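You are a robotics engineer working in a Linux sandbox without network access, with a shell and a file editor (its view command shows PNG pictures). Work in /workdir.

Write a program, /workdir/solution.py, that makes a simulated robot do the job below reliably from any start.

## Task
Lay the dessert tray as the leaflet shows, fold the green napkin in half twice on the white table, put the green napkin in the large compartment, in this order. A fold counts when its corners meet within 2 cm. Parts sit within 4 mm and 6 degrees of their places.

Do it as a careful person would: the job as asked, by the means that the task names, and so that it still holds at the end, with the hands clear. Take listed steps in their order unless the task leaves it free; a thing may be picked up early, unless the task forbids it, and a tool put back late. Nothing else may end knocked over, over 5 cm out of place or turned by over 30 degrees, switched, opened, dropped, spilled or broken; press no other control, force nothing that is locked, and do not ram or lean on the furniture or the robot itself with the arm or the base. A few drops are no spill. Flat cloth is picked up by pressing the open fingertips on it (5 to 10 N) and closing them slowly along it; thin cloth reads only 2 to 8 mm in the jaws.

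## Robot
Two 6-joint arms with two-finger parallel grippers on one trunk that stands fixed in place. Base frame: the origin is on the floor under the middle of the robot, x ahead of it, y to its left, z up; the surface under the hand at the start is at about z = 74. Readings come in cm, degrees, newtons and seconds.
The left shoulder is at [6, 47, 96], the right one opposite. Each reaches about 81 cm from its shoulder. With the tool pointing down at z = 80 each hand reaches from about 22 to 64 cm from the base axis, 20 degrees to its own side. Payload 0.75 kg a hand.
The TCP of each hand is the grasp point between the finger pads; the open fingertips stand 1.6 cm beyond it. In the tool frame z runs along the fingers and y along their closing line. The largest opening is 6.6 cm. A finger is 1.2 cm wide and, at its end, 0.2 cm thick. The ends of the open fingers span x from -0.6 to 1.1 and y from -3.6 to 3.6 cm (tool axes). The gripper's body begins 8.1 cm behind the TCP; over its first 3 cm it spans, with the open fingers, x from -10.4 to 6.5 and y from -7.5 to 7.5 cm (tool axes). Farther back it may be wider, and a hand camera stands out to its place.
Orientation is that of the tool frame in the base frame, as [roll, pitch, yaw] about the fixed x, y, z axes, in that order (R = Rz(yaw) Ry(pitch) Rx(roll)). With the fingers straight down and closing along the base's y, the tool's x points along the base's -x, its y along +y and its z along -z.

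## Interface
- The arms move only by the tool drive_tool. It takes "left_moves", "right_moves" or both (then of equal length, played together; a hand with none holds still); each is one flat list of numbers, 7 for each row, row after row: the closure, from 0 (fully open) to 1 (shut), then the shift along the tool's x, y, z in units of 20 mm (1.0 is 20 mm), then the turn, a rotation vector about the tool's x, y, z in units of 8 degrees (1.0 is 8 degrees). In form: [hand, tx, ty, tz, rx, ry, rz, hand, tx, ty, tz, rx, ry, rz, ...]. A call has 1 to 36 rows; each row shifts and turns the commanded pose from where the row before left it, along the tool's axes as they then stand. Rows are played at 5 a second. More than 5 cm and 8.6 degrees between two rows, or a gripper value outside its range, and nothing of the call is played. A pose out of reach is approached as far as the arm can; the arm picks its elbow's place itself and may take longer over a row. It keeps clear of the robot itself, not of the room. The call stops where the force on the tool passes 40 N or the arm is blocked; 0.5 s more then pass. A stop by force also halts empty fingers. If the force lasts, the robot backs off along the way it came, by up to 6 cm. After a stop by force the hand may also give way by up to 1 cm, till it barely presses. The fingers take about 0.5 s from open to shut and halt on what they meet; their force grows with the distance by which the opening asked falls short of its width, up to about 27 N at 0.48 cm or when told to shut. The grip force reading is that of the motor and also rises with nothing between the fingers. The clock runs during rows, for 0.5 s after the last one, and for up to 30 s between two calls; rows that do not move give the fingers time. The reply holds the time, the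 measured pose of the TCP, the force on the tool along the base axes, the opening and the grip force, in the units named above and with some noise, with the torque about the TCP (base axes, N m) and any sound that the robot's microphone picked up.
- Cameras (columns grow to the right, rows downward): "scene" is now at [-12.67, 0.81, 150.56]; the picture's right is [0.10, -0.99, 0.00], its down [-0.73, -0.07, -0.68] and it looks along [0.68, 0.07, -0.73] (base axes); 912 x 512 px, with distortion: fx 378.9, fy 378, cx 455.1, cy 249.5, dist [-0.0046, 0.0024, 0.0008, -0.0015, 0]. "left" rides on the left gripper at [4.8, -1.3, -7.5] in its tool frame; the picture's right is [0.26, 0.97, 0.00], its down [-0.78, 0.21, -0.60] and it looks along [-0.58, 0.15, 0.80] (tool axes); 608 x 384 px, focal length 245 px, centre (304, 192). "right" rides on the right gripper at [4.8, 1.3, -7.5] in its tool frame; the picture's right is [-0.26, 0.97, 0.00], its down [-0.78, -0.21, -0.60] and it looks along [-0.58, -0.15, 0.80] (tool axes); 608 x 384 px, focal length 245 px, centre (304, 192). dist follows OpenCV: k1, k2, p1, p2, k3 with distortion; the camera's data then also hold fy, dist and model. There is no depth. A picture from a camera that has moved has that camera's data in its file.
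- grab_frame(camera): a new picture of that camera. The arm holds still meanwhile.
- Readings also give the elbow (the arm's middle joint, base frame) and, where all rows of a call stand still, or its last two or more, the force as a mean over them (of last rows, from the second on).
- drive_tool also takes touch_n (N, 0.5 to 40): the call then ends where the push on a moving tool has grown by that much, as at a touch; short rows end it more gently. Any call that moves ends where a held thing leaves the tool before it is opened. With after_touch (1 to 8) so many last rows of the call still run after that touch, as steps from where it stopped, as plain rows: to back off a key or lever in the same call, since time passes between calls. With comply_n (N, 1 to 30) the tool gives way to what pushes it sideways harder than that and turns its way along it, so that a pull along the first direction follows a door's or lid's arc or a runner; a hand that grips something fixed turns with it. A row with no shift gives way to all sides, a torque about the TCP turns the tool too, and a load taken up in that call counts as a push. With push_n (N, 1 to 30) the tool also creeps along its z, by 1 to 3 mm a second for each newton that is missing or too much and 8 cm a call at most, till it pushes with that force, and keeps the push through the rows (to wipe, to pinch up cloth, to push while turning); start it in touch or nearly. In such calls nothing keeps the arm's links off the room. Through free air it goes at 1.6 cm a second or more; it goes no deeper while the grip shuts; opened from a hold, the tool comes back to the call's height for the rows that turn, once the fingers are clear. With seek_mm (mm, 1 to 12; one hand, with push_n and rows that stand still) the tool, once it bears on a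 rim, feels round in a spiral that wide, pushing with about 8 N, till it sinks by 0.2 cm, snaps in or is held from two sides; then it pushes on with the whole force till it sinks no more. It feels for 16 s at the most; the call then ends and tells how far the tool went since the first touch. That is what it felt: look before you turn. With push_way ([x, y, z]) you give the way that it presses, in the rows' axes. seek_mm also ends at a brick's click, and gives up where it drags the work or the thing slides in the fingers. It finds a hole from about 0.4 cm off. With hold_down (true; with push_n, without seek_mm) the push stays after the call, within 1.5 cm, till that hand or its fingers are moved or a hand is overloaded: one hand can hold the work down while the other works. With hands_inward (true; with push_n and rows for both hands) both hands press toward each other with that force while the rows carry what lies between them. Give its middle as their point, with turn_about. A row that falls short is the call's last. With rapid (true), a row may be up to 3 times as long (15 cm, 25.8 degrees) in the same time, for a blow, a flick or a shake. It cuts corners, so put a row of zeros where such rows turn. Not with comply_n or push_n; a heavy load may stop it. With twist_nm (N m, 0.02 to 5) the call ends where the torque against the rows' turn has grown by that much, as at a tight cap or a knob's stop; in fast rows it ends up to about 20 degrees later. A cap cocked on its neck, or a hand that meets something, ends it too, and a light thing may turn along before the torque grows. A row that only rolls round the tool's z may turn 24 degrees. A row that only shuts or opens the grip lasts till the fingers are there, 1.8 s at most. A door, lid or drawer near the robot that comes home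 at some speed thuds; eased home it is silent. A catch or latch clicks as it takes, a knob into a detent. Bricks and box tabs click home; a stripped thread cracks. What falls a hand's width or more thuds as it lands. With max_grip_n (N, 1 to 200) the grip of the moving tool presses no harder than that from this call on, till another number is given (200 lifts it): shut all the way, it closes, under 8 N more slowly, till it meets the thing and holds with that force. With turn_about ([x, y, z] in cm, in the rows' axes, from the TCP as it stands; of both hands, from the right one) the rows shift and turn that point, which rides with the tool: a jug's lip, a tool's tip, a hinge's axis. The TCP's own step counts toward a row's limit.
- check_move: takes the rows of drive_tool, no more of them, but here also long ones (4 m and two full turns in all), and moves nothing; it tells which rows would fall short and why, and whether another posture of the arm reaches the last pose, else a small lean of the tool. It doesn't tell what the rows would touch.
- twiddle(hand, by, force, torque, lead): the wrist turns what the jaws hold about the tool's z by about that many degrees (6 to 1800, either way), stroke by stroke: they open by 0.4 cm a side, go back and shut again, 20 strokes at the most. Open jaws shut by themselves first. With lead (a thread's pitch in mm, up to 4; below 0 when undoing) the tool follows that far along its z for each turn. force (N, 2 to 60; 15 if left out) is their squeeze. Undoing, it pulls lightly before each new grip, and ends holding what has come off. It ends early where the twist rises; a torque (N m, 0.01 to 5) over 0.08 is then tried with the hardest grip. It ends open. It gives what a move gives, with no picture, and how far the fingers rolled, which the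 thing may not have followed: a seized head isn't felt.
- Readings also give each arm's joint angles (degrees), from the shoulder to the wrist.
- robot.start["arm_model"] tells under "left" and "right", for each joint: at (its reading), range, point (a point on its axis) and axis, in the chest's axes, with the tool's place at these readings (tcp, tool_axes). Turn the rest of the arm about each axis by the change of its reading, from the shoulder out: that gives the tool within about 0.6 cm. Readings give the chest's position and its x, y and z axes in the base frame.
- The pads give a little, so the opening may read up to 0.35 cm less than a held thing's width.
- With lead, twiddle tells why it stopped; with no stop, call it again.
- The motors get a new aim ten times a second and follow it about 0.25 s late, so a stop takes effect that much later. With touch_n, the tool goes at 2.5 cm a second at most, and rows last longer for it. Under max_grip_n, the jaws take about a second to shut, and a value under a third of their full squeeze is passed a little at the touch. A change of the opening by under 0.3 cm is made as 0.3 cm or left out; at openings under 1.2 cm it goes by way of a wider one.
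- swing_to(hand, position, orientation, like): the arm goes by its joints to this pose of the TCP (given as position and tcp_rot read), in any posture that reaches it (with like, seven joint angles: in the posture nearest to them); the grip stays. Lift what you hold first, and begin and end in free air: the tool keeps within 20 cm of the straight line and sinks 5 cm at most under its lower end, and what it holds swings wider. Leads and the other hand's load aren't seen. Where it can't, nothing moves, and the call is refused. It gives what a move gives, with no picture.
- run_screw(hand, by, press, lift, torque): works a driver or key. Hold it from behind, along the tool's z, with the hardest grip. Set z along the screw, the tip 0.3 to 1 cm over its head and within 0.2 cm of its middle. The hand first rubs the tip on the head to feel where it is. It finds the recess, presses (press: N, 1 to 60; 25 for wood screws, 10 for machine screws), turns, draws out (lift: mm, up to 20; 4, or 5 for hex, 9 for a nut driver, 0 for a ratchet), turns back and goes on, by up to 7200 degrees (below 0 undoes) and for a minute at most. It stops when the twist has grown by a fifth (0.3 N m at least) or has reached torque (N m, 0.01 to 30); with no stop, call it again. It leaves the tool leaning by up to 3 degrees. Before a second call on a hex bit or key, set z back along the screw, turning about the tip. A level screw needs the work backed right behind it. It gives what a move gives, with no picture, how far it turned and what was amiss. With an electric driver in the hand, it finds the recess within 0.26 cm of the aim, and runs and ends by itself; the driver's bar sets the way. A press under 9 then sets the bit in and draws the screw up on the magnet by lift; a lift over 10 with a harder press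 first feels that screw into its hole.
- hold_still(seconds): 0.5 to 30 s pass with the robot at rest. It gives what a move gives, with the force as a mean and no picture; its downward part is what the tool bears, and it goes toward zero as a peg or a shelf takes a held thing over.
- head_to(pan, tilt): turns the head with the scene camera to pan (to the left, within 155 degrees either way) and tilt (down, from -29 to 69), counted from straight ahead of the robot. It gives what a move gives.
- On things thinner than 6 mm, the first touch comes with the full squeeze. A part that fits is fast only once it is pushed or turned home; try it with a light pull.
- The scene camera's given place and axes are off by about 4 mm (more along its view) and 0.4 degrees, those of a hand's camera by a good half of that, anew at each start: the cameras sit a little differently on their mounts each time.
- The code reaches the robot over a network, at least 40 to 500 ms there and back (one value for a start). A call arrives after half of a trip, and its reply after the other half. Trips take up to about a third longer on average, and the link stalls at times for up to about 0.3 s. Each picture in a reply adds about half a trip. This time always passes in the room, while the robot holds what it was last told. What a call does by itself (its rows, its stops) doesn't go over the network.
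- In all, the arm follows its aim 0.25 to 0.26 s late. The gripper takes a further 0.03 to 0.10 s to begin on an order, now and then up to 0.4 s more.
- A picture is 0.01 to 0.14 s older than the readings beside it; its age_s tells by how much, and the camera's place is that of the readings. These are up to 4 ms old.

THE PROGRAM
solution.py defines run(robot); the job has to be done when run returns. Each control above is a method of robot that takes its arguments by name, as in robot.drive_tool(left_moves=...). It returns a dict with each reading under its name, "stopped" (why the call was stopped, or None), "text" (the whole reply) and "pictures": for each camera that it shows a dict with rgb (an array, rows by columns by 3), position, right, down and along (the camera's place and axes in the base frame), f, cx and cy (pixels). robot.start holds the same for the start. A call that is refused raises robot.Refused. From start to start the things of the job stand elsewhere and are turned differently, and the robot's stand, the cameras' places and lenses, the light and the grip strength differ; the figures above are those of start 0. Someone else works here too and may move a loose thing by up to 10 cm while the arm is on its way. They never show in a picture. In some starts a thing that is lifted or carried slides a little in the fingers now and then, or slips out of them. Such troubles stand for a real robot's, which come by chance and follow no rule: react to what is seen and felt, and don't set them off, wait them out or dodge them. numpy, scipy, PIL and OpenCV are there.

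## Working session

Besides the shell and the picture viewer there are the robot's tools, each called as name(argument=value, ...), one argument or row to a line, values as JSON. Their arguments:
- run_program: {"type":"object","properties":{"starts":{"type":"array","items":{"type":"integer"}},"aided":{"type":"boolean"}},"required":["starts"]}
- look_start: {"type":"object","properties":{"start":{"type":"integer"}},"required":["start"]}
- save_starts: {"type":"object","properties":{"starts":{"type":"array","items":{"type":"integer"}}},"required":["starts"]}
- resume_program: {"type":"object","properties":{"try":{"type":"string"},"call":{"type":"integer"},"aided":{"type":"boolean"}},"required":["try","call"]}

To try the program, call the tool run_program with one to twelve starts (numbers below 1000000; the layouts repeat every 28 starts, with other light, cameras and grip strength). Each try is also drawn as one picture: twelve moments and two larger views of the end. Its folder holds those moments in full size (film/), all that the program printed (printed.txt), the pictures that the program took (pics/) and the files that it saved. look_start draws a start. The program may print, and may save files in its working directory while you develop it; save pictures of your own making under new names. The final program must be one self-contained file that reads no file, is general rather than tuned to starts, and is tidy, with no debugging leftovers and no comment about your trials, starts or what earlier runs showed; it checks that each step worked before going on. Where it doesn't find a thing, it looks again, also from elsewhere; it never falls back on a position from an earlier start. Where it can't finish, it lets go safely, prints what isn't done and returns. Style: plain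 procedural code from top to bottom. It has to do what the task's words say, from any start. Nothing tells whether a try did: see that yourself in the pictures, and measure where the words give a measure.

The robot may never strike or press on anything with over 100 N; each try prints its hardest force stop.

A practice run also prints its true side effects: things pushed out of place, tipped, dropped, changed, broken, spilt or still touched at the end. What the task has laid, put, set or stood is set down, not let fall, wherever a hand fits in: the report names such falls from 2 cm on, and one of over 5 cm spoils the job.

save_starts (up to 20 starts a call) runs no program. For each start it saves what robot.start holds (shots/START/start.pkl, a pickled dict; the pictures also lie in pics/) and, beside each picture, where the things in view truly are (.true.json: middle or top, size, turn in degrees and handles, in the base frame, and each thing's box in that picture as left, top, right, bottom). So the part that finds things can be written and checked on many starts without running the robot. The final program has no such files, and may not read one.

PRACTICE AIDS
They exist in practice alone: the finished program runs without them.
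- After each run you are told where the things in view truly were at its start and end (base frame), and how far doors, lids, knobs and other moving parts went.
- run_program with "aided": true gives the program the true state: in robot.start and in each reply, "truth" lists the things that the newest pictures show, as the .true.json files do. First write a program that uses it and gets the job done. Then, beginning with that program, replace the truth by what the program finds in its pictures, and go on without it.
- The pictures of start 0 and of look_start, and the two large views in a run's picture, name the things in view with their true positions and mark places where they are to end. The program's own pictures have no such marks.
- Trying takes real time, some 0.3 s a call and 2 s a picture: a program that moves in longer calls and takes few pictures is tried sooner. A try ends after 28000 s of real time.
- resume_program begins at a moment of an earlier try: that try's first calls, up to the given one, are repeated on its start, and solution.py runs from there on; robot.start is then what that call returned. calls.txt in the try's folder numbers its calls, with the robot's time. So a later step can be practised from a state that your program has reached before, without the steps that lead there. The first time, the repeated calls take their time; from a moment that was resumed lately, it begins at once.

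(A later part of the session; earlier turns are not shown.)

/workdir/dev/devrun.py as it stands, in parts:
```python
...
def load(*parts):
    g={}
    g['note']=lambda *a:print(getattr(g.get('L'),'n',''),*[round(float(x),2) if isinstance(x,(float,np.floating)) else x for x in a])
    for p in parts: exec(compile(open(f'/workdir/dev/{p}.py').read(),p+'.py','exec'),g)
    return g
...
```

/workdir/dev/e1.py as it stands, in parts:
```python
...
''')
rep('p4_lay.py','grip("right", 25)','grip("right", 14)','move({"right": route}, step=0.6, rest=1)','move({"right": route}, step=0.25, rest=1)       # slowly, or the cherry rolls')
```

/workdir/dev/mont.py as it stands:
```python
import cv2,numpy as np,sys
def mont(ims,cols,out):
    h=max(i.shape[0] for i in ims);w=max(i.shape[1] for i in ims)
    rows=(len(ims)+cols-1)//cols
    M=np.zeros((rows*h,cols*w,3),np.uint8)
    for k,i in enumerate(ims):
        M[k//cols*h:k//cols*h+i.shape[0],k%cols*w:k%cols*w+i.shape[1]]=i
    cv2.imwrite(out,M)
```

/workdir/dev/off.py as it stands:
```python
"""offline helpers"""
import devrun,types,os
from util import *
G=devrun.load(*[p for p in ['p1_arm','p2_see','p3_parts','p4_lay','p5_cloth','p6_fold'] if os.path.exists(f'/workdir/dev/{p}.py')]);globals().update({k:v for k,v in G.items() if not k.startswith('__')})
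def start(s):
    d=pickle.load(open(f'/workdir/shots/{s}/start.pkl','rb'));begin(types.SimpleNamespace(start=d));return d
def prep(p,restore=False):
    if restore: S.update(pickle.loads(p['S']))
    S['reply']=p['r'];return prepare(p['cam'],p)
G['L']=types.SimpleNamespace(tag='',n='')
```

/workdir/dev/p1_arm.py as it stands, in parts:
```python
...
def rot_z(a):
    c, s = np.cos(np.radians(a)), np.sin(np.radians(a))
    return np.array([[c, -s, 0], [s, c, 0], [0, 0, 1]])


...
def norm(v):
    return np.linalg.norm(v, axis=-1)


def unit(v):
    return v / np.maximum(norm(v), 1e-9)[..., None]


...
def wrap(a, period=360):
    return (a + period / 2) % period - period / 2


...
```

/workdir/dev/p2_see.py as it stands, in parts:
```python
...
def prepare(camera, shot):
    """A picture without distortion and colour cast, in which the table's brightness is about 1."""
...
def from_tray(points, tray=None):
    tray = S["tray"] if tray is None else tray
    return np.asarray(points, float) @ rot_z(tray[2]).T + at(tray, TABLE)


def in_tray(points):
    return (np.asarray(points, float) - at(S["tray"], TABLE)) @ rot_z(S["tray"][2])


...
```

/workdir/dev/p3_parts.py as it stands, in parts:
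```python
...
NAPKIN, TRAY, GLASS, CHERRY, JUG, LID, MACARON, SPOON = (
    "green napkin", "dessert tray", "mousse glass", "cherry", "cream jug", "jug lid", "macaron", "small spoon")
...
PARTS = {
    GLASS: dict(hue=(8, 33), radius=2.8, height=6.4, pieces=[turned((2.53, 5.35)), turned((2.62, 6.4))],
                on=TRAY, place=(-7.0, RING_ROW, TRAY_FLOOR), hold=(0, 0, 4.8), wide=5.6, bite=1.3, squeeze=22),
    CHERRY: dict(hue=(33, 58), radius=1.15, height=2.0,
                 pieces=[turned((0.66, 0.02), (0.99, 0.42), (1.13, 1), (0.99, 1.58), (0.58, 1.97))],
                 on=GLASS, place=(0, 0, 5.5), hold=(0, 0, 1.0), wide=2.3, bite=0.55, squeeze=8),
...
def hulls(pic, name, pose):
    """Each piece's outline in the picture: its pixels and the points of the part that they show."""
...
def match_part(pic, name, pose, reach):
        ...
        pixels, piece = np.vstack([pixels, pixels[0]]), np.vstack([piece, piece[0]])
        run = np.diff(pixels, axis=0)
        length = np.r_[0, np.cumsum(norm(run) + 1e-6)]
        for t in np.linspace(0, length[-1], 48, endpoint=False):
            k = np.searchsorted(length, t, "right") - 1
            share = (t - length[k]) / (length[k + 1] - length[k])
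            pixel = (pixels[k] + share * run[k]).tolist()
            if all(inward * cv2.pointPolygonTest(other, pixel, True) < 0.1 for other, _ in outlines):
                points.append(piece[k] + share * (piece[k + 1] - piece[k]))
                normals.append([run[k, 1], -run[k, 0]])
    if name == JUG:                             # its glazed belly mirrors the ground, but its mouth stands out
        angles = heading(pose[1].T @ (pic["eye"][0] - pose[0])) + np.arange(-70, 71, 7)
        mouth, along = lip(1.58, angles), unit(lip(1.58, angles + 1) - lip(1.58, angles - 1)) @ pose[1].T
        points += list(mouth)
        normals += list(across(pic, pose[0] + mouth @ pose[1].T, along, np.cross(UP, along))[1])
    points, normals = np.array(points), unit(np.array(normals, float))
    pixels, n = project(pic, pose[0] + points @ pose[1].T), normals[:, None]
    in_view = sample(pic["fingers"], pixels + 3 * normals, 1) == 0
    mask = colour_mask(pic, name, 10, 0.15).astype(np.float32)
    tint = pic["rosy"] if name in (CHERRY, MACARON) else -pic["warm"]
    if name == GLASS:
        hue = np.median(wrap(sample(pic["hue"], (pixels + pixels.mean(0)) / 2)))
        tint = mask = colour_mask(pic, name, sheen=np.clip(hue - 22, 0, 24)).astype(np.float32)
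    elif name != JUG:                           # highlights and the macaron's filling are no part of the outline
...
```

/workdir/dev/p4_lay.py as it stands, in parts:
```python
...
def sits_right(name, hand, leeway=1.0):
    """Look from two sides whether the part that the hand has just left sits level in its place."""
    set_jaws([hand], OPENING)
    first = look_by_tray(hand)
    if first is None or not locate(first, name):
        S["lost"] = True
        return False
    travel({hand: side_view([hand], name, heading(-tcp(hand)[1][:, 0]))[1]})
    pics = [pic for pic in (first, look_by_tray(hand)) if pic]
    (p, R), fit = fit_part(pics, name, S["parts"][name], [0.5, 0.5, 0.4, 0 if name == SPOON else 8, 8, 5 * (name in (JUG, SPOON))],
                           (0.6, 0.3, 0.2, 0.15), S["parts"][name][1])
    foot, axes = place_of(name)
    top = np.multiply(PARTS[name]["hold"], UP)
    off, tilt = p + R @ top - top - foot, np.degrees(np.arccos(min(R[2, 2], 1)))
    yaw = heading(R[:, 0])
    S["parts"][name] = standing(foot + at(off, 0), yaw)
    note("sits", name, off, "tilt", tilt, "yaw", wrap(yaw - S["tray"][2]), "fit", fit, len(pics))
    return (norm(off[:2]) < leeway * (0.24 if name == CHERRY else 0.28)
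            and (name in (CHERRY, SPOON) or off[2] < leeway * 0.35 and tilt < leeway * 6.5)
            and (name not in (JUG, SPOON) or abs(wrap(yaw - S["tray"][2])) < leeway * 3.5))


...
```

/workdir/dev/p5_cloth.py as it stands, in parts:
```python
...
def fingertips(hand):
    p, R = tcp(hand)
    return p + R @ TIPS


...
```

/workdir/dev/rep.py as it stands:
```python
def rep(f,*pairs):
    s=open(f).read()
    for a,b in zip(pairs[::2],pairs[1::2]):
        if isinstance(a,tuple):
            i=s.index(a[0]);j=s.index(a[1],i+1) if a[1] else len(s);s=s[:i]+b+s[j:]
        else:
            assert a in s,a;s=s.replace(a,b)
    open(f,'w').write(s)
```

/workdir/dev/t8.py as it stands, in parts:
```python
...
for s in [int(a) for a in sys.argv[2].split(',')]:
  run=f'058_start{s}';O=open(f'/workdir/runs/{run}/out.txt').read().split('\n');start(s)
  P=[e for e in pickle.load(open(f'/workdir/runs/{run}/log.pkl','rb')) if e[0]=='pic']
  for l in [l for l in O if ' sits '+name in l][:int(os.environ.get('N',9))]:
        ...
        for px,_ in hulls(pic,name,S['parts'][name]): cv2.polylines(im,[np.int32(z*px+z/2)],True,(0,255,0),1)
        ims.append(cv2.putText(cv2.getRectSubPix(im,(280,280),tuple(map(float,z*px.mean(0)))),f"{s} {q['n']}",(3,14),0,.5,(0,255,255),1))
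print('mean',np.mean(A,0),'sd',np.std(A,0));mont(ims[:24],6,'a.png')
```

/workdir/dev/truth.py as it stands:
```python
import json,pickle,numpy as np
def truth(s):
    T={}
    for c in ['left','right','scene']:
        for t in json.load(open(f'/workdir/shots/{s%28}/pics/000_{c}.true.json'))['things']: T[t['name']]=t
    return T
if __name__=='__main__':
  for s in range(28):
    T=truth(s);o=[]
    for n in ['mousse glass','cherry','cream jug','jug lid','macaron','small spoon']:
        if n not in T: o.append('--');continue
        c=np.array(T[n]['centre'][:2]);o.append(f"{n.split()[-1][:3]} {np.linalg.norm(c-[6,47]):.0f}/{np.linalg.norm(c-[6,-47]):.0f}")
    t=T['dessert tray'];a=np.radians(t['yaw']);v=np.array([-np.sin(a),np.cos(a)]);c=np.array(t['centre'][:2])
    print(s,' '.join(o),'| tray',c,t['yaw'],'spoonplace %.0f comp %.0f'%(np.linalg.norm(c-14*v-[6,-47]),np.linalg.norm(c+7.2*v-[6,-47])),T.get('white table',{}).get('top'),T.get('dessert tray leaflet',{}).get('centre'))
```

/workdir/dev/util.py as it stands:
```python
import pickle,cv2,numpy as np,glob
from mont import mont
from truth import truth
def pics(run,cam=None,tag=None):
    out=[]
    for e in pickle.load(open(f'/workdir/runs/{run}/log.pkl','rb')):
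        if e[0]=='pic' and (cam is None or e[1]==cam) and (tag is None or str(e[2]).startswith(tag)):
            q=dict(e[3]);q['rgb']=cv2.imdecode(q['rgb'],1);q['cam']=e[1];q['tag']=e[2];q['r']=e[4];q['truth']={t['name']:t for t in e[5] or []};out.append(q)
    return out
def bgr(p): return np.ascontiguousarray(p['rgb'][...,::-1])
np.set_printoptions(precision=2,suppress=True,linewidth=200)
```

View /workdir/dev/a.png

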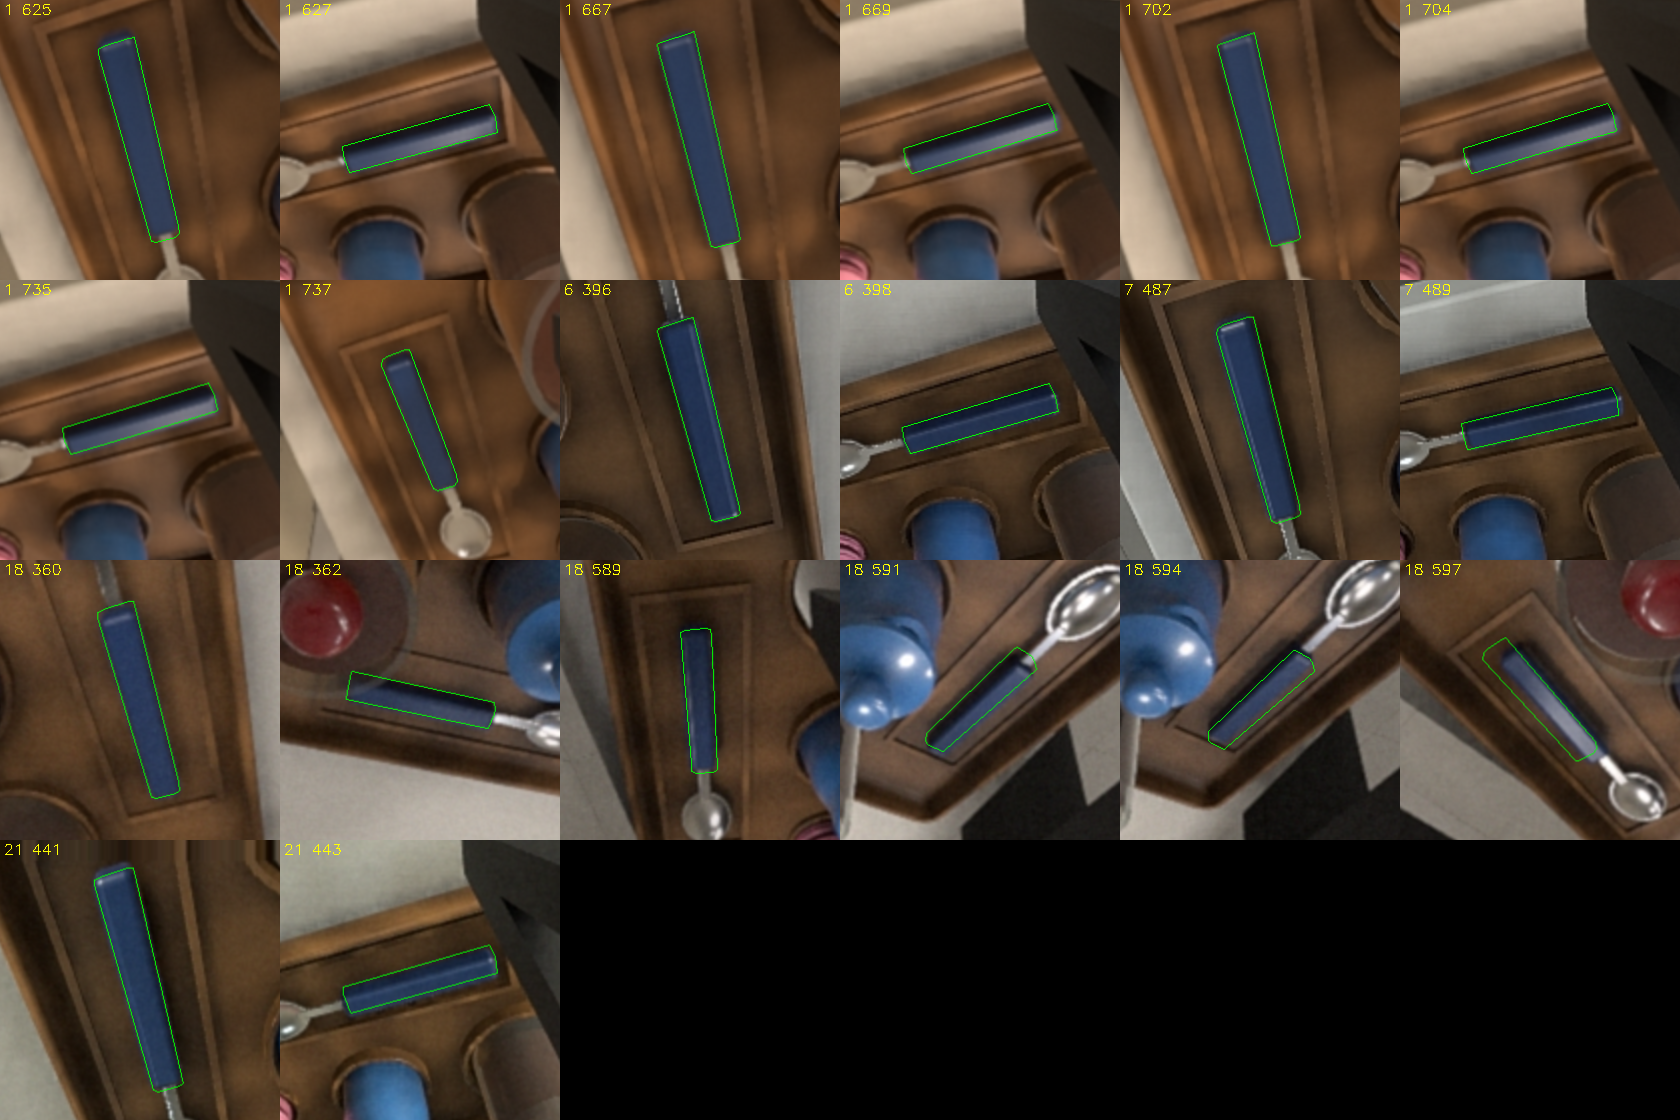

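```bash
cd /workdir/dev; sed -n '/^def snap/,/^def find_tray/p' p2_see.py
```

```text
def snap(pixels, normals, reach, response, least):
    """Shift each pixel along its normal to where response(pixels) peaks; also which of them found one."""
    steps = np.arange(-reach, reach + 0.1, 0.5)
    values = response(pixels[:, None] + steps[:, None] * normals[:, None])
    best, each = values.argmax(1), np.arange(len(pixels))
    k = np.clip(best, 1, len(steps) - 2)
    before, peak, after = values[each, k - 1], values[each, k], values[each, k + 1]
    shift = steps[k] + np.clip(0.25 * (before - after) / np.minimum(before + after - 2 * peak, -1e-6), -1, 1)
    return pixels + shift[:, None] * normals, (k == best) & (peak > least)


def finger_edges(pic, side):
    return (FINGER_EDGES + [0, pic["gap"] / 2, 0]) * [1, side, 1]


def match_fingers(pics, reach=18):
    """Points on the fingers' edges (tool frame), with the pixels and normals at which they are seen."""
    pic, light = pics[0], np.mean([p["light"] for p in pics], axis=0)
    points, along, outward = [], [], []
    for side in (-1, 1):
        edges = finger_edges(pic, side)
        for edge, other in (edges, edges[::-1]):
            for t in np.linspace(0.1, 0.9, 6):
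                points.append(edge[0] + t * (edge[1] - edge[0]))
                along.append(edge[1] - edge[0])
                outward.append(edge[1] - other[1])
    view = mount(pic["camera"], S["error"][pic["camera"]])
    pixels, normals, _ = across(pic, np.array(points), np.array(along), np.array(outward), view)
    n = normals[:, None]
    pixels, ok = snap(pixels, normals, reach,
                      lambda q: (sample(light, q + n) - sample(light, q - n))
                      * (sample(light, q - 3 * n) < 0.5), 0.06)
    return np.array(points)[ok], pixels[ok], normals[ok]


# ---------------------------------------------------------------- the tray

TRAY_HALF = np.array([11.3, 18.5])
TRAY_FLOOR = 0.6
RINGS = [(-7.0, 3.0, 1.2, 0.4), (0.5, 2.405, 1.2, 0.4), (7.4, 2.117, 0.9, 0.2)]      # u, radius, top, width
RING_ROW = -8.52
COMPARTMENT = np.array([0.0, 7.2, TRAY_FLOOR])
RIM_TOP, RIM_FOOT = -1, -2


def tray_outline():
    """Points on the tray's ridges and outer edges (tray frame), their normals and each ridge's width."""
    rows = []
    for u, radius, top, wide in RINGS:
        for a in np.arange(0, 360, 12):
            rows.append([*([u, RING_ROW, top] + radius * rot_z(a)[:, 0]), *rot_z(a)[:, 0], wide])
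    lines = [((-9.5, -3.785, 1.87), (9.5, -3.785, 1.87), (0, 1, 0), 0.6, 20)]
    for s in (-1, 1):
        v = -15.01 + 2.05 * s
        lines.append(((-6, v, 0.89), (6, v, 0.89), (0, 1, 0), 0.25, 14))
        lines.append(((6.94 * s, -16.4, 0.89), (6.94 * s, -13.6, 0.89), (1, 0, 0), 0.25, 5))
        for kind, z, inset in ((RIM_TOP, 1.74, 0.0), (RIM_FOOT, 0.2, 0.17)):
            u, v = s * (TRAY_HALF - inset)
            lines.append(((u, -16.5, z), (u, 16.5, z), (s, 0, 0), kind, 28))
            lines.append(((-9.3, v, z), (9.3, v, z), (0, s, 0), kind, 16))
    for a, b, normal, kind, count in lines:
        rows += [[*point, *normal, kind] for point in np.linspace(a, b, count)]
    rows = np.array(rows, float)
    return rows[:, :3], rows[:, 3:6], rows[:, 6]


TRAY_POINTS, TRAY_NORMALS, TRAY_KINDS = tray_outline()


def from_tray(points, tray=None):
    tray = S["tray"] if tray is None else tray
    return np.asarray(points, float) @ rot_z(tray[2]).T + at(tray, TABLE)


def in_tray(points):
    return (np.asarray(points, float) - at(S["tray"], TABLE)) @ rot_z(S["tray"][2])


def match_tray(pic, view, tray, reach):
    """The tray's points that the picture shows, with the pixels and normals at which it shows them."""
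    points, outward = from_tray(TRAY_POINTS, tray), TRAY_NORMALS @ rot_z(tray[2]).T
    pixels, normals, scale = across(pic, points, np.cross(outward, UP), outward, view)
    facing = np.sum((view[0] - points) * outward, 1) / (view[0][2] - TABLE)
    shown = (TRAY_KINDS > 0) | np.where(TRAY_KINDS == RIM_TOP, facing < 0, facing > 0.25)
    light, wood, n = pic["light"], pic["wood"], normals[:, None]
    crest = np.clip(0.3 * TRAY_KINDS * scale, 0, 5)[:, None, None] * n
    flank = np.clip(0.5 * TRAY_KINDS * scale + 1.2, 1.5, 8)[:, None, None] * n

    def response(q):
        a, b = (sample(light, q + s * crest) - sample(light, q + s * flank) for s in (-1, 1))
        ridge = (np.minimum(a, b) / 2 + (a + b) / 4) / (sample(light, q) + 0.03)
        ridge *= sample(wood, q + flank) * sample(wood, q - flank)
        rim = (sample(light, q + n) - sample(light, q - n)) * 0.5
        rim *= sample(wood, q - 4 * n) * (1 - sample(wood, q + 4 * n, 1))
        return np.where(TRAY_KINDS[:, None] > 0, ridge, rim) * (sample(pic["fingers"], q, 1) == 0)

    pixels, ok = snap(pixels, normals, reach, response, 0.03)
    return TRAY_POINTS[ok & shown], pixels[ok & shown], normals[ok & shown]


def misfit(pic, view, points, pixels, normals):
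    return np.sum((project(pic, points, view) - pixels) * normals, 1)


def tamed(residuals, scale):
    """Residuals whose squares grow only slowly beyond scale, so that wrong matches count little."""
    return np.sign(residuals) * scale * np.sqrt(np.log1p((residuals / scale) ** 2))


def fit_tray(pic, tray, reaches, slack=(1e-3, 1e-3), view=None):
    """Fit the tray's place and turn; the camera may give way by slack (cm, degrees)."""
    place, axes = pic["eye"] if view is None else view
    x = np.zeros(9)
    spread = np.repeat([3.0, *slack], 3)

    def view_of(x):
        return place + x[3:6], rot_vec(x[6:]) @ axes

    for reach in reaches:
        points, pixels, normals = match_tray(pic, view_of(x), tray + x[:3], reach)

        def residuals(x):
            off = misfit(pic, view_of(x), from_tray(points, tray + x[:3]), pixels, normals)
            return np.r_[tamed(off, reach / 5), x / spread]

        fit = least_squares(residuals, x, max_nfev=15)
        x = fit.x
    good = abs(fit.fun[:-9]) < reach / 4
    return tray + x[:3], view_of(x), (points[good], pixels[good], normals[good])


CELL = 0.25                                     # cm to a cell of the maps of the table
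MAP_ORIGIN = np.array([15.0, -75.0])
MAP_XY = MAP_ORIGIN + CELL * np.stack(np.mgrid[:340, :620], -1)


def from_above(pic, layer, z, outside=0.0):
    """A layer of the picture as a map of the level z; rows run along x, columns along y."""
    return sample(layer.astype(np.float32), project(pic, np.dstack([MAP_XY, np.full(MAP_XY.shape[:2], z)])),
                  outside)


def find_tray(pic):
```

```bash
cd /workdir/dev; cat > mk_sits.py <<'E'
from off import *
D=[]
for s in (1,2,3,6,7,10,12,18,21,22,24):
  run=f'058_start{s}';O=open(f'/workdir/runs/{run}/out.txt').read().split('\n')
  P=[e for e in pickle.load(open(f'/workdir/runs/{run}/log.pkl','rb')) if e[0]=='pic'];N=[e[3]['n'] for e in P]
  for name in PARTS:
    for l in [l for l in O if ' sits '+name in l][:4]:
        k=N.index(int(l.split()[0]));D.append((s,name,'still' in P[k][3]['who'],P[k-1],P[k]))
pickle.dump(D,open('sits.pkl','wb'));print(len(D))
E
python mk_sits.py; cat > t9.py <<'E'
"""t9.py names [variant exec]: replay sits_right offline"""
from off import *
import sys
from multiprocessing import Pool
cv2.setNumThreads(1)
names=sys.argv[1].split(',');D=[d for d in pickle.load(open('sits.pkl','rb')) if d[1][-3:] in names and (not os.environ.get('STILL') or d[2])]
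def one(i):
    s,name,still,*Q=D[i];T={t['name']:t for t in Q[1][5]};S.update(pickle.loads(Q[0][3]['S']));got=[];out=[];n=Q[1][3]['n'];hand=Q[1][1]
    def look(h):
        e=Q.pop(0);S['reply']=e[4];q=dict(e[3]);q['rgb']=cv2.imdecode(q['rgb'],1);pic=prepare(e[1],q);got.append((pic,q));return pic
    G.update(look=look,travel=lambda *a:0,set_jaws=lambda *a:0,side_view=lambda *a:(0,0),note=lambda *a:out.append(a))
    ok=sits_right(name,hand,1.6 if still else 1);t=T[TRAY];tray=np.r_[t['centre'][:2],t['yaw']+np.clip(wrap(S['tray'][2]-t['yaw']),-.4,.4)];m=PARTS[name]['on'] if PARTS[name]['on']!=TRAY else name
    true=((np.array(T[name]['centre'])-from_tray(PARTS[m]['place'],tray))@rot_z(tray[2]))[:2];seen=(in_tray(S['parts'][name][0])-PARTS[m]['place'])[:2];ims=[]
    if os.environ.get('V'): print(s,n,name[-3:],ok,'seen',seen,'true',true,round(wrap(T[name]['yaw']-tray[2])),T[name]['tilt'],[np.round(x,2).tolist() for x in out[-1][2::2]])
    for pic,q in got:
        z=float(os.environ.get('Z',2));im=cv2.resize(np.ascontiguousarray(q['rgb'][...,::-1]),None,fx=z,fy=z)
        for px,_ in hulls(pic,name,S['parts'][name]): cv2.polylines(im,[np.int32(z*px+z/2)],True,(0,255,0),1)
        ims.append(cv2.putText(cv2.getRectSubPix(im,(210,240),tuple(map(float,z*px.mean(0)))),f"{s} {q['n']}",(3,14),0,.5,(0,255,255),1))
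    return seen-true,ims,ok
for v in sys.argv[2:] or ['']:
    for f in('p2_see.py','p3_parts.py','p4_lay.py'):
        src=open(f).read()
        for pr in filter(None,v.split('&&')): src=src.replace(*pr.split('=>'))
        exec(src,G)
    globals().update({k:x for k,x in G.items() if not k.startswith('__')})
    with Pool(2) as p: R=p.map(one,range(len(D)))
    print(v[-90:])
    for nm in names:
        A=np.array([r[0] for r,d in zip(R,D) if d[1][-3:]==nm]);print('  ',nm,len(A),'mean',A.mean(0),'sd',A.std(0),'max',norm(A).max().round(2))
mont(sum([r[1] for r in R],[])[:32],8,'a.png')
E
time OMP_NUM_THREADS=1 python t9.py oon,ron,rry '' '(10, 6, 4, 3), (0.1, 0.25)=>(10, 6, 4, 3), (0.3, 0.7)' '[0.5, 0.5, 0.4, 0 if=>[0.5, 0.5, 0.05, 0 if'
```

```text
127

   oon 16 mean [ 0.07 -0.01] sd [0.18 0.13] max 0.58
   ron 13 mean [-0.   -0.01] sd [0.06 0.04] max 0.12
   rry 32 mean [-0.01 -0.01] sd [0.08 0.05] max 0.23
(10, 6, 4, 3), (0.1, 0.25)=>(10, 6, 4, 3), (0.3, 0.7)
   oon 16 mean [ 0.03 -0.  ] sd [0.18 0.14] max 0.59
   ron 13 mean [ 0. -0.] sd [0.06 0.04] max 0.15
   rry 32 mean [-0. -0.] sd [0.09 0.07] max 0.27
[0.5, 0.5, 0.4, 0 if=>[0.5, 0.5, 0.05, 0 if
   oon 16 mean [0.08 0.  ] sd [0.16 0.1 ] max 0.34
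   ron 13 mean [-0.   -0.01] sd [0.06 0.03] max 0.11
   rry 32 mean [-0.01 -0.01] sd [0.08 0.05] max 0.26
real	0m45.442s
user	1m23.607s
sys	0m0.851s
```

```bash
cd /workdir/dev; cp p3_parts.py bak/p3_a.py; cp p4_lay.py bak/p4_a.py; python - <<'E'
from rep import rep
rep('p3_parts.py','''                points.append(piece[k] + share * (piece[k + 1] - piece[k]))
                normals.append([run[k, 1], -run[k, 0]])
''','''                weight = 1 if name != SPOON or piece[k, 0] != piece[k + 1, 0] else WW
                points += [piece[k] + share * (piece[k + 1] - piece[k])] * weight
                normals += [[run[k, 1], -run[k, 0]]] * weight
''','points, normals = np.array(points), unit(np.array(normals, float))','points, normals = np.reshape(points, (-1, 3)), unit(np.reshape(np.float64(normals), (-1, 2)))')
rep('p4_lay.py','[0.5, 0.5, 0.4, 0 if name == SPOON else 8, 8, 5 * (name in (JUG, SPOON))]','[0.5, 0.5, 0.05, 0, 0.5, 5] if name == SPOON else [0.5, 0.5, 0.4, 8, 8, 5 * (name == JUG)]')
E
OMP_NUM_THREADS=1 python t9.py oon 'WW=>1' 'WW=>4' 'WW=>4*int(piece[k:k+2,2].max()>0.4)' 'WW=>4&&(0.1, 0.25)=>(0.3, 0.7)'  'WW=>4*int(piece[k:k+2,2].max()>0.4)&&(0.1, 0.25)=>(0.3, 0.7)' 'WW=>4*int(piece[k:k+2,2].max()>0.4)&&(0.1, 0.25)=>(0.2, 0.4)'
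```

```text
WW=>1
   oon 16 mean [ 0.07 -0.  ] sd [0.14 0.1 ] max 0.36
WW=>4
   oon 16 mean [ 0.07 -0.  ] sd [0.14 0.1 ] max 0.33
WW=>4*int(piece[k:k+2,2].max()>0.4)
   oon 16 mean [ 0.07 -0.  ] sd [0.11 0.1 ] max 0.34
WW=>4&&(0.1, 0.25)=>(0.3, 0.7)
   oon 16 mean [0.02 0.  ] sd [0.17 0.1 ] max 0.43
WW=>4*int(piece[k:k+2,2].max()>0.4)&&(0.1, 0.25)=>(0.3, 0.7)
   oon 16 mean [0.01 0.04] sd [0.16 0.2 ] max 0.74
WW=>4*int(piece[k:k+2,2].max()>0.4)&&(0.1, 0.25)=>(0.2, 0.4)
   oon 16 mean [ 0.05 -0.  ] sd [0.12 0.1 ] max 0.33
```

```bash
cd /workdir/dev; sed -i 's/ else WW$/ else 4 * int(piece[k:k + 2, 2].max() > 0.4)/' p3_parts.py; grep -n "weight" p3_parts.py; V=1 OMP_NUM_THREADS=1 python t9.py oon '' | cut -c1-70 | sort -n; STILL=1 V=1 Z=1.6 OMP_NUM_THREADS=1 python t9.py jug '' | sort -n | cut -c1-120
```

```text
85:                weight = 1 if name != SPOON or piece[k, 0] != piece[k + 1, 0] else 4 * int(piece[k:k + 2, 2].max() > 0.4)
86:                points += [piece[k] + share * (piece[k + 1] - piece[k])] * weight
87:                normals += [[run[k, 1], -run[k, 0]]] * weight

   oon 16 mean [ 0.07 -0.  ] sd [0.11 0.1 ] max 0.34
1 704 oon True seen [-0.05 -0.02] true [-0.29 -0.04] 1 0 [[-0.05, -0.0
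1 737 oon True seen [-0.07 -0.07] true [-0.29 -0.04] 1 0 [[-0.06, -0.0
7 489 oon True seen [0.15 0.14] true [-0.02  0.09] 0 0 [[0.14, -0.15, 
10 350 oon True seen [-0.01 -0.01] true [-0.07 -0.1 ] 0 0 [[-0.01, 0.0
10 510 oon True seen [ 0.04 -0.08] true [-0.06 -0.1 ] 0 0 [[-0.08, -0.
12 288 oon True seen [0.13 0.21] true [0.13 0.28] -1 0 [[-0.2, 0.14, 0
18 597 oon True seen [ 0.22 -0.27] true [0.24 0.07] 0 0 [[-0.3, -0.18,
21 443 oon True seen [-0.11  0.14] true [-0.07  0.13] 1 0 [[0.16, 0.08

   jug 18 mean [0.03 0.05] sd [0.08 0.09] max 0.32
1 722 jug True seen [ 0.03 -0.09] true [ 0.01 -0.06] -2 0 [[0.04, -0.08, 0.2], 3.68, 1.94, 0.47]
3 521 jug False seen [-0.05  0.04] true [-0.08 -0.08] -2 0 [[0.04, 0.05, 0.23], 0.23, -38.38, 0.5]
3 526 jug False seen [0.12 0.16] true [-0.08 -0.08] -2 0 [[0.15, -0.14, 0.18], 4.47, -76.68, 0.39]
6 432 jug False seen [-0.02  0.14] true [-0.06  0.09] -1 0 [[0.14, 0.0, 0.22], 0.73, -22.43, 0.46]
6 437 jug False seen [0.06 0.35] true [-0.06  0.09] -1 0 [[0.34, -0.11, 0.07], 4.55, -159.09, 0.48]
7 524 jug False seen [-0.12  0.21] true [0.01 0.11] -2 0 [[0.21, 0.12, 0.17], 0.98, -39.04, 0.42]
7 529 jug False seen [-0.12  0.23] true [0.01 0.11] -2 0 [[0.23, 0.12, 0.15], 1.96, 54.13, 0.46]
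10 384 jug False seen [-0.01 -0.01] true [0.01 0.01] 0 0 [[-0.01, 0.01, 0.21], 0.97, -35.68, 0.43]
10 389 jug False seen [ 0.08 -0.02] true [0.01 0.01] 0 0 [[-0.02, -0.08, 0.22], 0.82, -92.21, 0.41]
12 321 jug False seen [0.2  0.04] true [0.19 0.05] 1 0 [[-0.02, 0.2, 0.15], 1.17, 147.6, 0.39]
18 461 jug False seen [0.04 0.03] true [0.08 0.01] 1 0 [[0.02, -0.04, 0.22], 1.86, -135.25, 0.49]
18 466 jug False seen [0.06 0.05] true [0.08 0.01] 1 0 [[0.04, -0.07, 0.26], 2.86, 19.56, 0.46]
21 491 jug False seen [-0.    0.19] true [-0.06  0.18] 1 0 [[0.19, -0.03, 0.24], 2.38, -134.91, 0.53]
21 496 jug False seen [-0.04  0.17] true [-0.06  0.18] 1 0 [[0.17, 0.01, 0.29], 0.75, -80.72, 0.44]
22 495 jug False seen [-0.    0.09] true [0.03 0.11] 0 0 [[0.09, -0.01, 0.27], 0.95, -26.08, 0.45]
22 500 jug False seen [0.16 0.21] true [0.03 0.11] 0 0 [[0.18, -0.19, 0.18], 2.64, -150.08, 0.42]
24 348 jug False seen [0.04 0.1 ] true [-0.01  0.11] -2 0 [[0.1, -0.03, 0.19], 0.69, -31.44, 0.42]
24 353 jug False seen [0.08 0.07] true [-0.01  0.11] -2 0 [[0.08, -0.08, 0.2], 0.54, -96.13, 0.41]
```

View /workdir/dev/a.png

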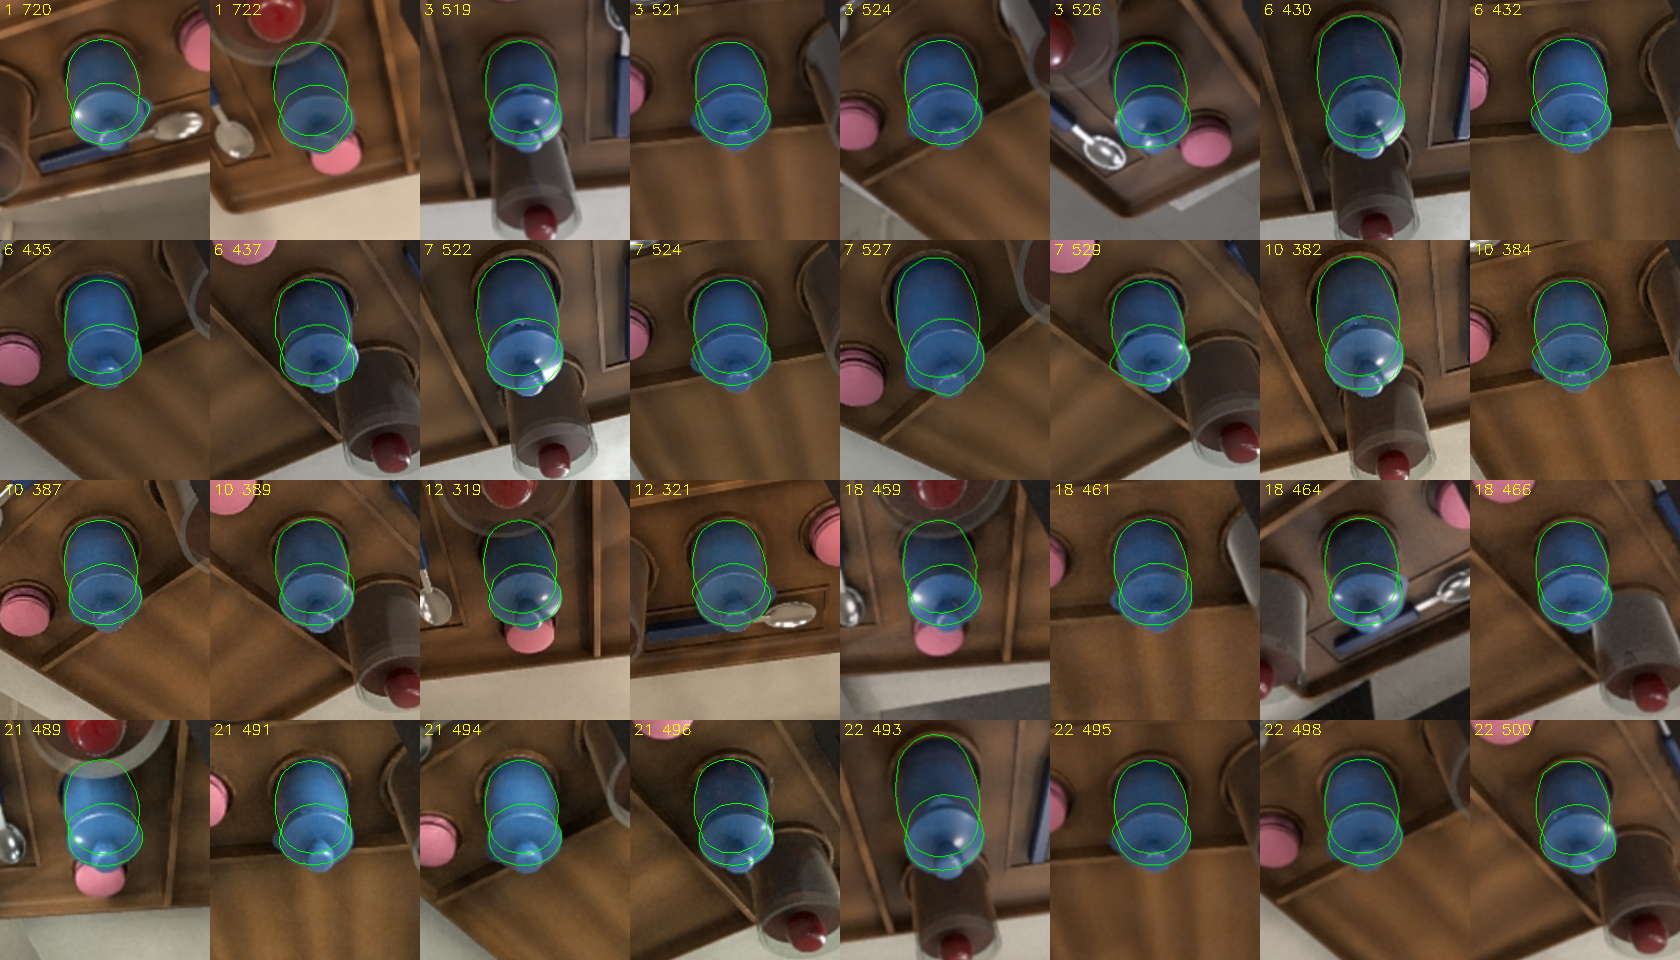

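```bash
cd /workdir/dev; cat > t2.py <<'E'
from off import *
import sys
for run in sys.argv[1:]:
  print(run);last=None
  for e in pickle.load(open(f'/workdir/runs/{run}/log.pkl','rb')):
    if e[0]=='pic':
        T={t['name']:t for t in e[5]};t=T[TRAY]
        if T[CHERRY]['centre'][2]<80 or 'slide' not in e[3]['who']: continue
        f=lambda n:((np.array(T[n]['centre'])-t['centre'])@rot_z(t['yaw'])).round(2)
        if last!=t['centre']: print(' ',e[3]['n'],t['centre'],t['yaw'],'cherry-glass',f(CHERRY)-f(GLASS),'cherry yaw',round(wrap(T[CHERRY]['yaw']-t['yaw'])),T[CHERRY]['tilt'],'glass',f(GLASS)[:2],round(wrap(T[GLASS]['yaw']-t['yaw'])),'mac',f(MACARON)[:2])
        last=t['centre'];S.update(pickle.loads(e[3]['S']))
    elif e[0]=='drive_tool' and last and 'slide_tray>move' in e[2] and e[3]['right_gripper_width']<2:
        r=e[3];S['reply']=r;print('       ',e[4],len(e[1]['right_moves'])//7,r['right_force'],r['right_gripper_width'],fingertips('right'))
E
python t2.py 058_start3 058_start18 058_start21 058_start24| cut -c1-150; python - <<'E'
import sys;sys.path.insert(0,'/workdir/dev')
from truth import truth
print(truth(0)['cherry'])
E
```

```text
058_start3
  317 [44.5, -46.2, 75.0] -172.0 cherry-glass [0.02 0.09 3.3 ] cherry yaw -142 0 glass [-6.97 -8.61] 59 mac [ 7.63 -8.24]
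        326 22 [-24.1, -1.6, 2.0] 0.49 [ 60.04 -47.3   74.84]
  330 [48.5, -46.5, 75.0] -169.0 cherry-glass [0.13 0.18 3.3 ] cherry yaw -143 0 glass [-7.15 -8.49] 59 mac [ 7.56 -8.29]
        341 36 [-5.3, -1.5, -0.1] 0.51 [ 42.2  -29.22  75.06]
  345 [47.2, -46.9, 75.0] -165.0 cherry-glass [0.05 0.2  3.3 ] cherry yaw -143 0 glass [-7.06 -8.57] 59 mac [ 7.6  -8.35]
        357 36 [1.1, 1.3, 0.1] 0.54 [ 37.55 -31.3   75.08]
  361 [45.0, -48.1, 75.0] -157.0 cherry-glass [0.17 0.15 3.3 ] cherry yaw -142 0 glass [-7.13 -8.6 ] 59 mac [ 7.61 -8.44]
        371 36 [8.7, 6.9, -6.7] 0.57 [ 31.07 -35.94  75.01]
        372 36 [10.4, 6.3, -1.8] 0.7 [ 26.49 -42.88  74.98]
        373 36 [-4.8, 4.2, 11.2] 0.81 [ 24.76 -51.57  74.75]
        374 3 [-5.2, 4.4, 3.2] 0.81 [ 24.71 -52.08  74.72]
  378 [42.1, -59.3, 75.0] -113.0 cherry-glass [0.46 0.19 3.3 ] cherry yaw -142 0 glass [-7.03 -8.52] 59 mac [ 7.63 -8.5 ]
        390 36 [11.3, -1.5, -5.1] 0.49 [ 46.58 -43.48  74.84]
        391 5 [12.9, -1.5, -8.2] 0.49 [ 46.42 -42.71  74.82]
  395 [42.0, -53.5, 75.0] -96.0 cherry-glass [0.49 0.15 3.3 ] cherry yaw -143 0 glass [-7.15 -8.49] 59 mac [ 7.54 -8.56]
058_start18
  368 [48.3, -28.4, 75.0] -180.0 cherry-glass [0.2 0.2 3.3] cherry yaw -34 0 glass [-7.  -8.7] -12 mac [ 7.6 -8.5]
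        377 36 [16.0, 13.4, -7.0] 0.61 [ 39.95 -12.07  74.88]
        378 36 [11.2, 12.6, -9.1] 0.71 [ 32.38 -16.37  74.94]
        379 36 [9.0, 11.8, -8.3] 0.86 [ 27.05 -22.85  75.04]
        380 36 [8.3, 10.6, -9.7] 0.99 [ 24.07 -30.95  75.13]
        381 16 [8.7, 7.5, -13.0] 1.03 [ 23.62 -34.69  75.14]
  385 [39.7, -42.8, 75.0] -117.0 cherry-glass [0.44 0.23 3.3 ] cherry yaw -35 0 glass [-7.09 -8.55] -13 mac [ 7.36 -8.71]
        396 36 [-10.3, -8.6, 3.7] 0.48 [ 45.8  -27.39  74.9 ]
        397 11 [-14.5, -10.1, 1.0] 0.48 [ 45.06 -24.96  74.89]
  401 [40.0, -35.3, 75.0] -99.0 cherry-glass [0.46 0.28 3.3 ] cherry yaw -35 0 glass [-7.04 -8.61] -13 mac [ 7.44 -8.64]
058_start21
  449 [48.3, -42.0, 75.0] -101.0 cherry-glass [ 0.12 -0.08  3.3 ] cherry yaw 146 0 glass [-7.01 -8.49] -177 mac [ 7.47 -8.53]
        457 30 [0.2, 0.9, -0.4] 0.48 [ 28.13 -38.55  75.02]
  461 [45.9, -41.6, 75.0] -100.0 cherry-glass [ 0.12 -0.08  3.3 ] cherry yaw 145 0 glass [-7.14 -8.47] -178 mac [ 7.23 -8.78]
        472 21 [11.0, 4.5, -9.5] 1.6 [ 26.32 -38.32  75.09]
  476 [43.0, -41.2, 75.0] -99.0 cherry-glass [ 0.21 -0.07  3.3 ] cherry yaw 144 0 glass [-7.07 -8.41] -179 mac [ 7.34 -8.66]
058_start24
  319 [54.7, -26.5, 75.0] -94.0 cherry-glass [0.  0.  3.3] cherry yaw 151 0 glass [-6.92 -8.5 ] 112 mac [ 7.5 -8.4]
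        328 36 [12.1, 7.5, -7.1] 0.49 [ 30.71 -27.14  74.85]
        329 4 [12.1, 6.3, -8.8] 0.49 [ 30.2  -27.22  74.86]
  333 [47.9, -27.4, 75.0] -89.0 cherry-glass [0.1 0.  3.3] cherry yaw 150 0 glass [-7.05 -8.48] 111 mac [ 7.35 -8.43]
{'name': 'cherry', 'centre': [34.7, 3.6, 75.0], 'size': [2.3, 2.3, 2.0], 'yaw': -52.0, 'tilt': 0, 'foot_top_z': [74.0, 76.0], 'box': [462, 320, 472, 330]}
```

```bash
cd /workdir/dev; python - <<'E'
import cv2
im=cv2.imread('/workdir/runs/058_start3/film.png');print(im.shape);h=im.shape[0];cv2.imwrite('a.png',im[int(h*0.58):])
E
```

```text
(1000, 1280, 3)
```

View /workdir/dev/a.png

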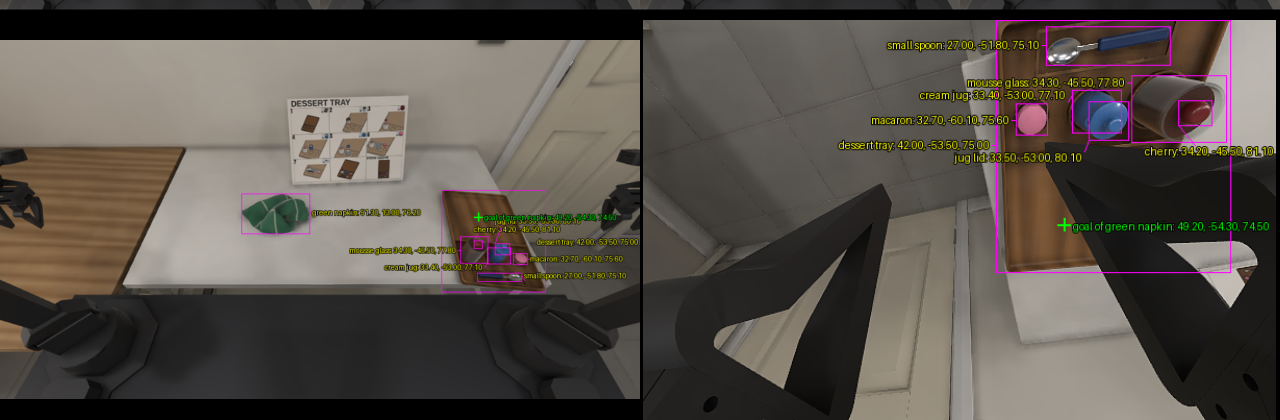

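```bash
cd /workdir/runs; head -4 058_start9/out.txt | cut -c1-120; echo 1; awk '$1>=66 && $1<=174' 058_start1/out.txt | grep -vE "matches|held|put " | cut -c1-90 | head -34; echo 21; awk '$1>=28 && $1<=160' 058_start21/out.txt | grep -vE "matches" | cut -c1-100 | head -24; echo 2; awk '$1>=206' 058_start2/out.txt | cut -c1-100 | head -16; cd ../dev; python - <<'E'
from util import *
ims=[]
for run,ns in(('058_start9',range(30,42)),('058_start1',range(66,92)),('058_start21',range(45,62)),('058_start2',range(208,232))):
    ims+=[cv2.putText(cv2.resize(bgr(p)[150:390,290:670] if p['cam']=='scene' else bgr(p),(340,215)),f"{run[9:]} {p['n']}",(3,14),0,.5,(0,255,255),2) for p in pics(run) if p['n'] in ns]
mont(ims[:20],5,'a.png')
E
```

```text
28 TRAY [ 51.13 -35.47 -18.19] goal [ 51.13 -35.47 -18.19]
28 cost 13.94
28 PLAN mousse glass right [45 45  0] [ 35. -17.  74.]
32 locate mousse glass [-0.29 -0.29 -0.02] 0.95
1
66 sits mousse glass [ 0.13 -0.02  0.07] tilt 0.46 yaw 60.0 fit 0.79 2
66 cost 11.54
66 PLAN cherry right [-30 195   0] [ 48.93 -48.61  80.1 ]
69 locate cherry [-0.1  -0.01 -0.01] 0.46
78 locate cherry [-0.    0.02 -0.  ] 0.35
83 locate cherry [-0.02 -0.01 -0.  ] 0.33
86 cost 11.57
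86 PLAN cherry right [-30 195   0] [ 48.93 -48.61  80.1 ]
89 locate cherry [-0.17  0.01 -0.01] 0.46
96 locate cherry [ 0.03  0.04 -0.  ] 0.4
103 locate cherry [-0.07 -0.02 -0.  ] 0.33
106 cost 11.57
106 PLAN cherry right [-30 195   0] [ 48.93 -48.61  80.1 ]
109 locate cherry [-0.17  0.02 -0.  ] 0.48
113 locate cherry [-0.04  0.03 -0.  ] 0.4
122 locate cherry [-0.01 -0.05 -0.  ] 0.33
125 cost 11.56
125 PLAN cherry right [-30 195   0] [ 48.93 -48.61  80.1 ]
128 locate cherry [-0.16  0.01 -0.01] 0.48
130 locate cherry [ 0.03  0.07 -0.  ] 0.42
136 locate cherry [-0.07 -0.08 -0.  ] 0.33
139 cost 11.57
139 PLAN cherry right [-30 195   0] [ 48.93 -48.61  80.1 ]
142 locate cherry [-0.17 -0.   -0.01] 0.48
144 locate cherry [ 0.05  0.1  -0.  ] 0.38
149 locate cherry [-0.05 -0.07 -0.  ] 0.35
151 grasp off [ 0.06 -0.02  0.04]
153 width 2.16
168 down 0.11
172 locate cherry [-0.49  0.02 -0.01] 1.0
174 sits cherry [-0.5   0.05  0.11] tilt 0.95 yaw -90.0 fit 0.84 2
174 cost 9.14
174 PLAN cherry right [-20  75   0] [ 49.23 -48.64  80.1 ]
21
28 TRAY [  49.22  -42.   -101.15] goal [  49.22  -42.   -101.15]
28 cost 0.25
28 PLAN mousse glass right [  0 165   0] [ 42.21 -33.49  74.6 ]
32 locate mousse glass [-0.19  0.02  0.  ] 0.9
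36 locate mousse glass [-0.08  0.01 -0.02] 0.96
42 locate mousse glass [-0.01  0.03  0.05] 0.83
42 grasp off [0.   0.02 0.09]
44 width 5.41
49 held [ 0.57 -0.09  0.03] [ 0.   -0.29  0.  ] 0.28
49 put [0.1  0.06 2.36] [ 0.12 -0.21  0.45]
51 held [ 0.58 -0.11  0.03] [ 0.   -0.25  0.  ] 0.26
51 put [ 0.31 -0.18  2.01] [-0.09 -0.69  0.01]
62 held [ 0.41 -0.13  0.05] [ 0.    0.06 -0.  ] 0.29
62 put [-0.28 -0.32  1.08] [-0.74  0.7  -0.58]
69 down 0.89
71 held [0.32 0.02 0.06] [ 0.    0.17 -0.  ] 0.41
71 put [-0.48 -0.04  2.07] [ 1.12  1.09 -0.54]
73 held [ 0.04 -0.01  0.06] [ 0.    0.36 -0.  ] 0.37
73 put [-0.1   0.13  1.47] [0.04 0.27 0.42]
81 held [ 0.13 -0.08  0.14] [ 0.    0.96 -0.  ] 0.44
81 put [-0.43 -0.19  0.62] [-0.91  1.72  0.75]
87 down 0.6
89 held [0.04 0.05 0.11] [-0.    0.77 -0.  ] 0.7
89 put [-0.85  0.1   2.31] [-1.36  2.67  0.45]
2
206 locate cream jug [-0.17  0.2  -0.02] 0.9
206 cost 0.66
206 PLAN cream jug right [  0 345   0] [ 37.7  -32.52  74.6 ]
209 locate cream jug [ 0.09  0.02 -0.  ] 0.98
212 locate cream jug [-0.04 -0.01 -0.04] 0.98
217 locate cream jug [-0.01  0.01 -0.08] 1.04
218 grasp off [-0.03  0.06  0.07]
220 width 3.97
  STOP 222 carry>move>follow>drive stopped in row 9 (right hand): the held thing left the tool; the 
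222 DROPPED
229 locate cream jug [-0.52  0.05 -0.  ] 0.16
234 locate cream jug [ 0.04 -0.11 -0.  ] 0.2
239 locate cream jug [ 0.11 -0.15 -0.  ] 0.14
244 locate cream jug [ 0.54 -0.74 -0.01] 0.18
249 locate cream jug [-0.29 -0.03 -0.  ] 0.16
254 locate cream jug [-0.03 -0.03  0.  ] 0.2
```

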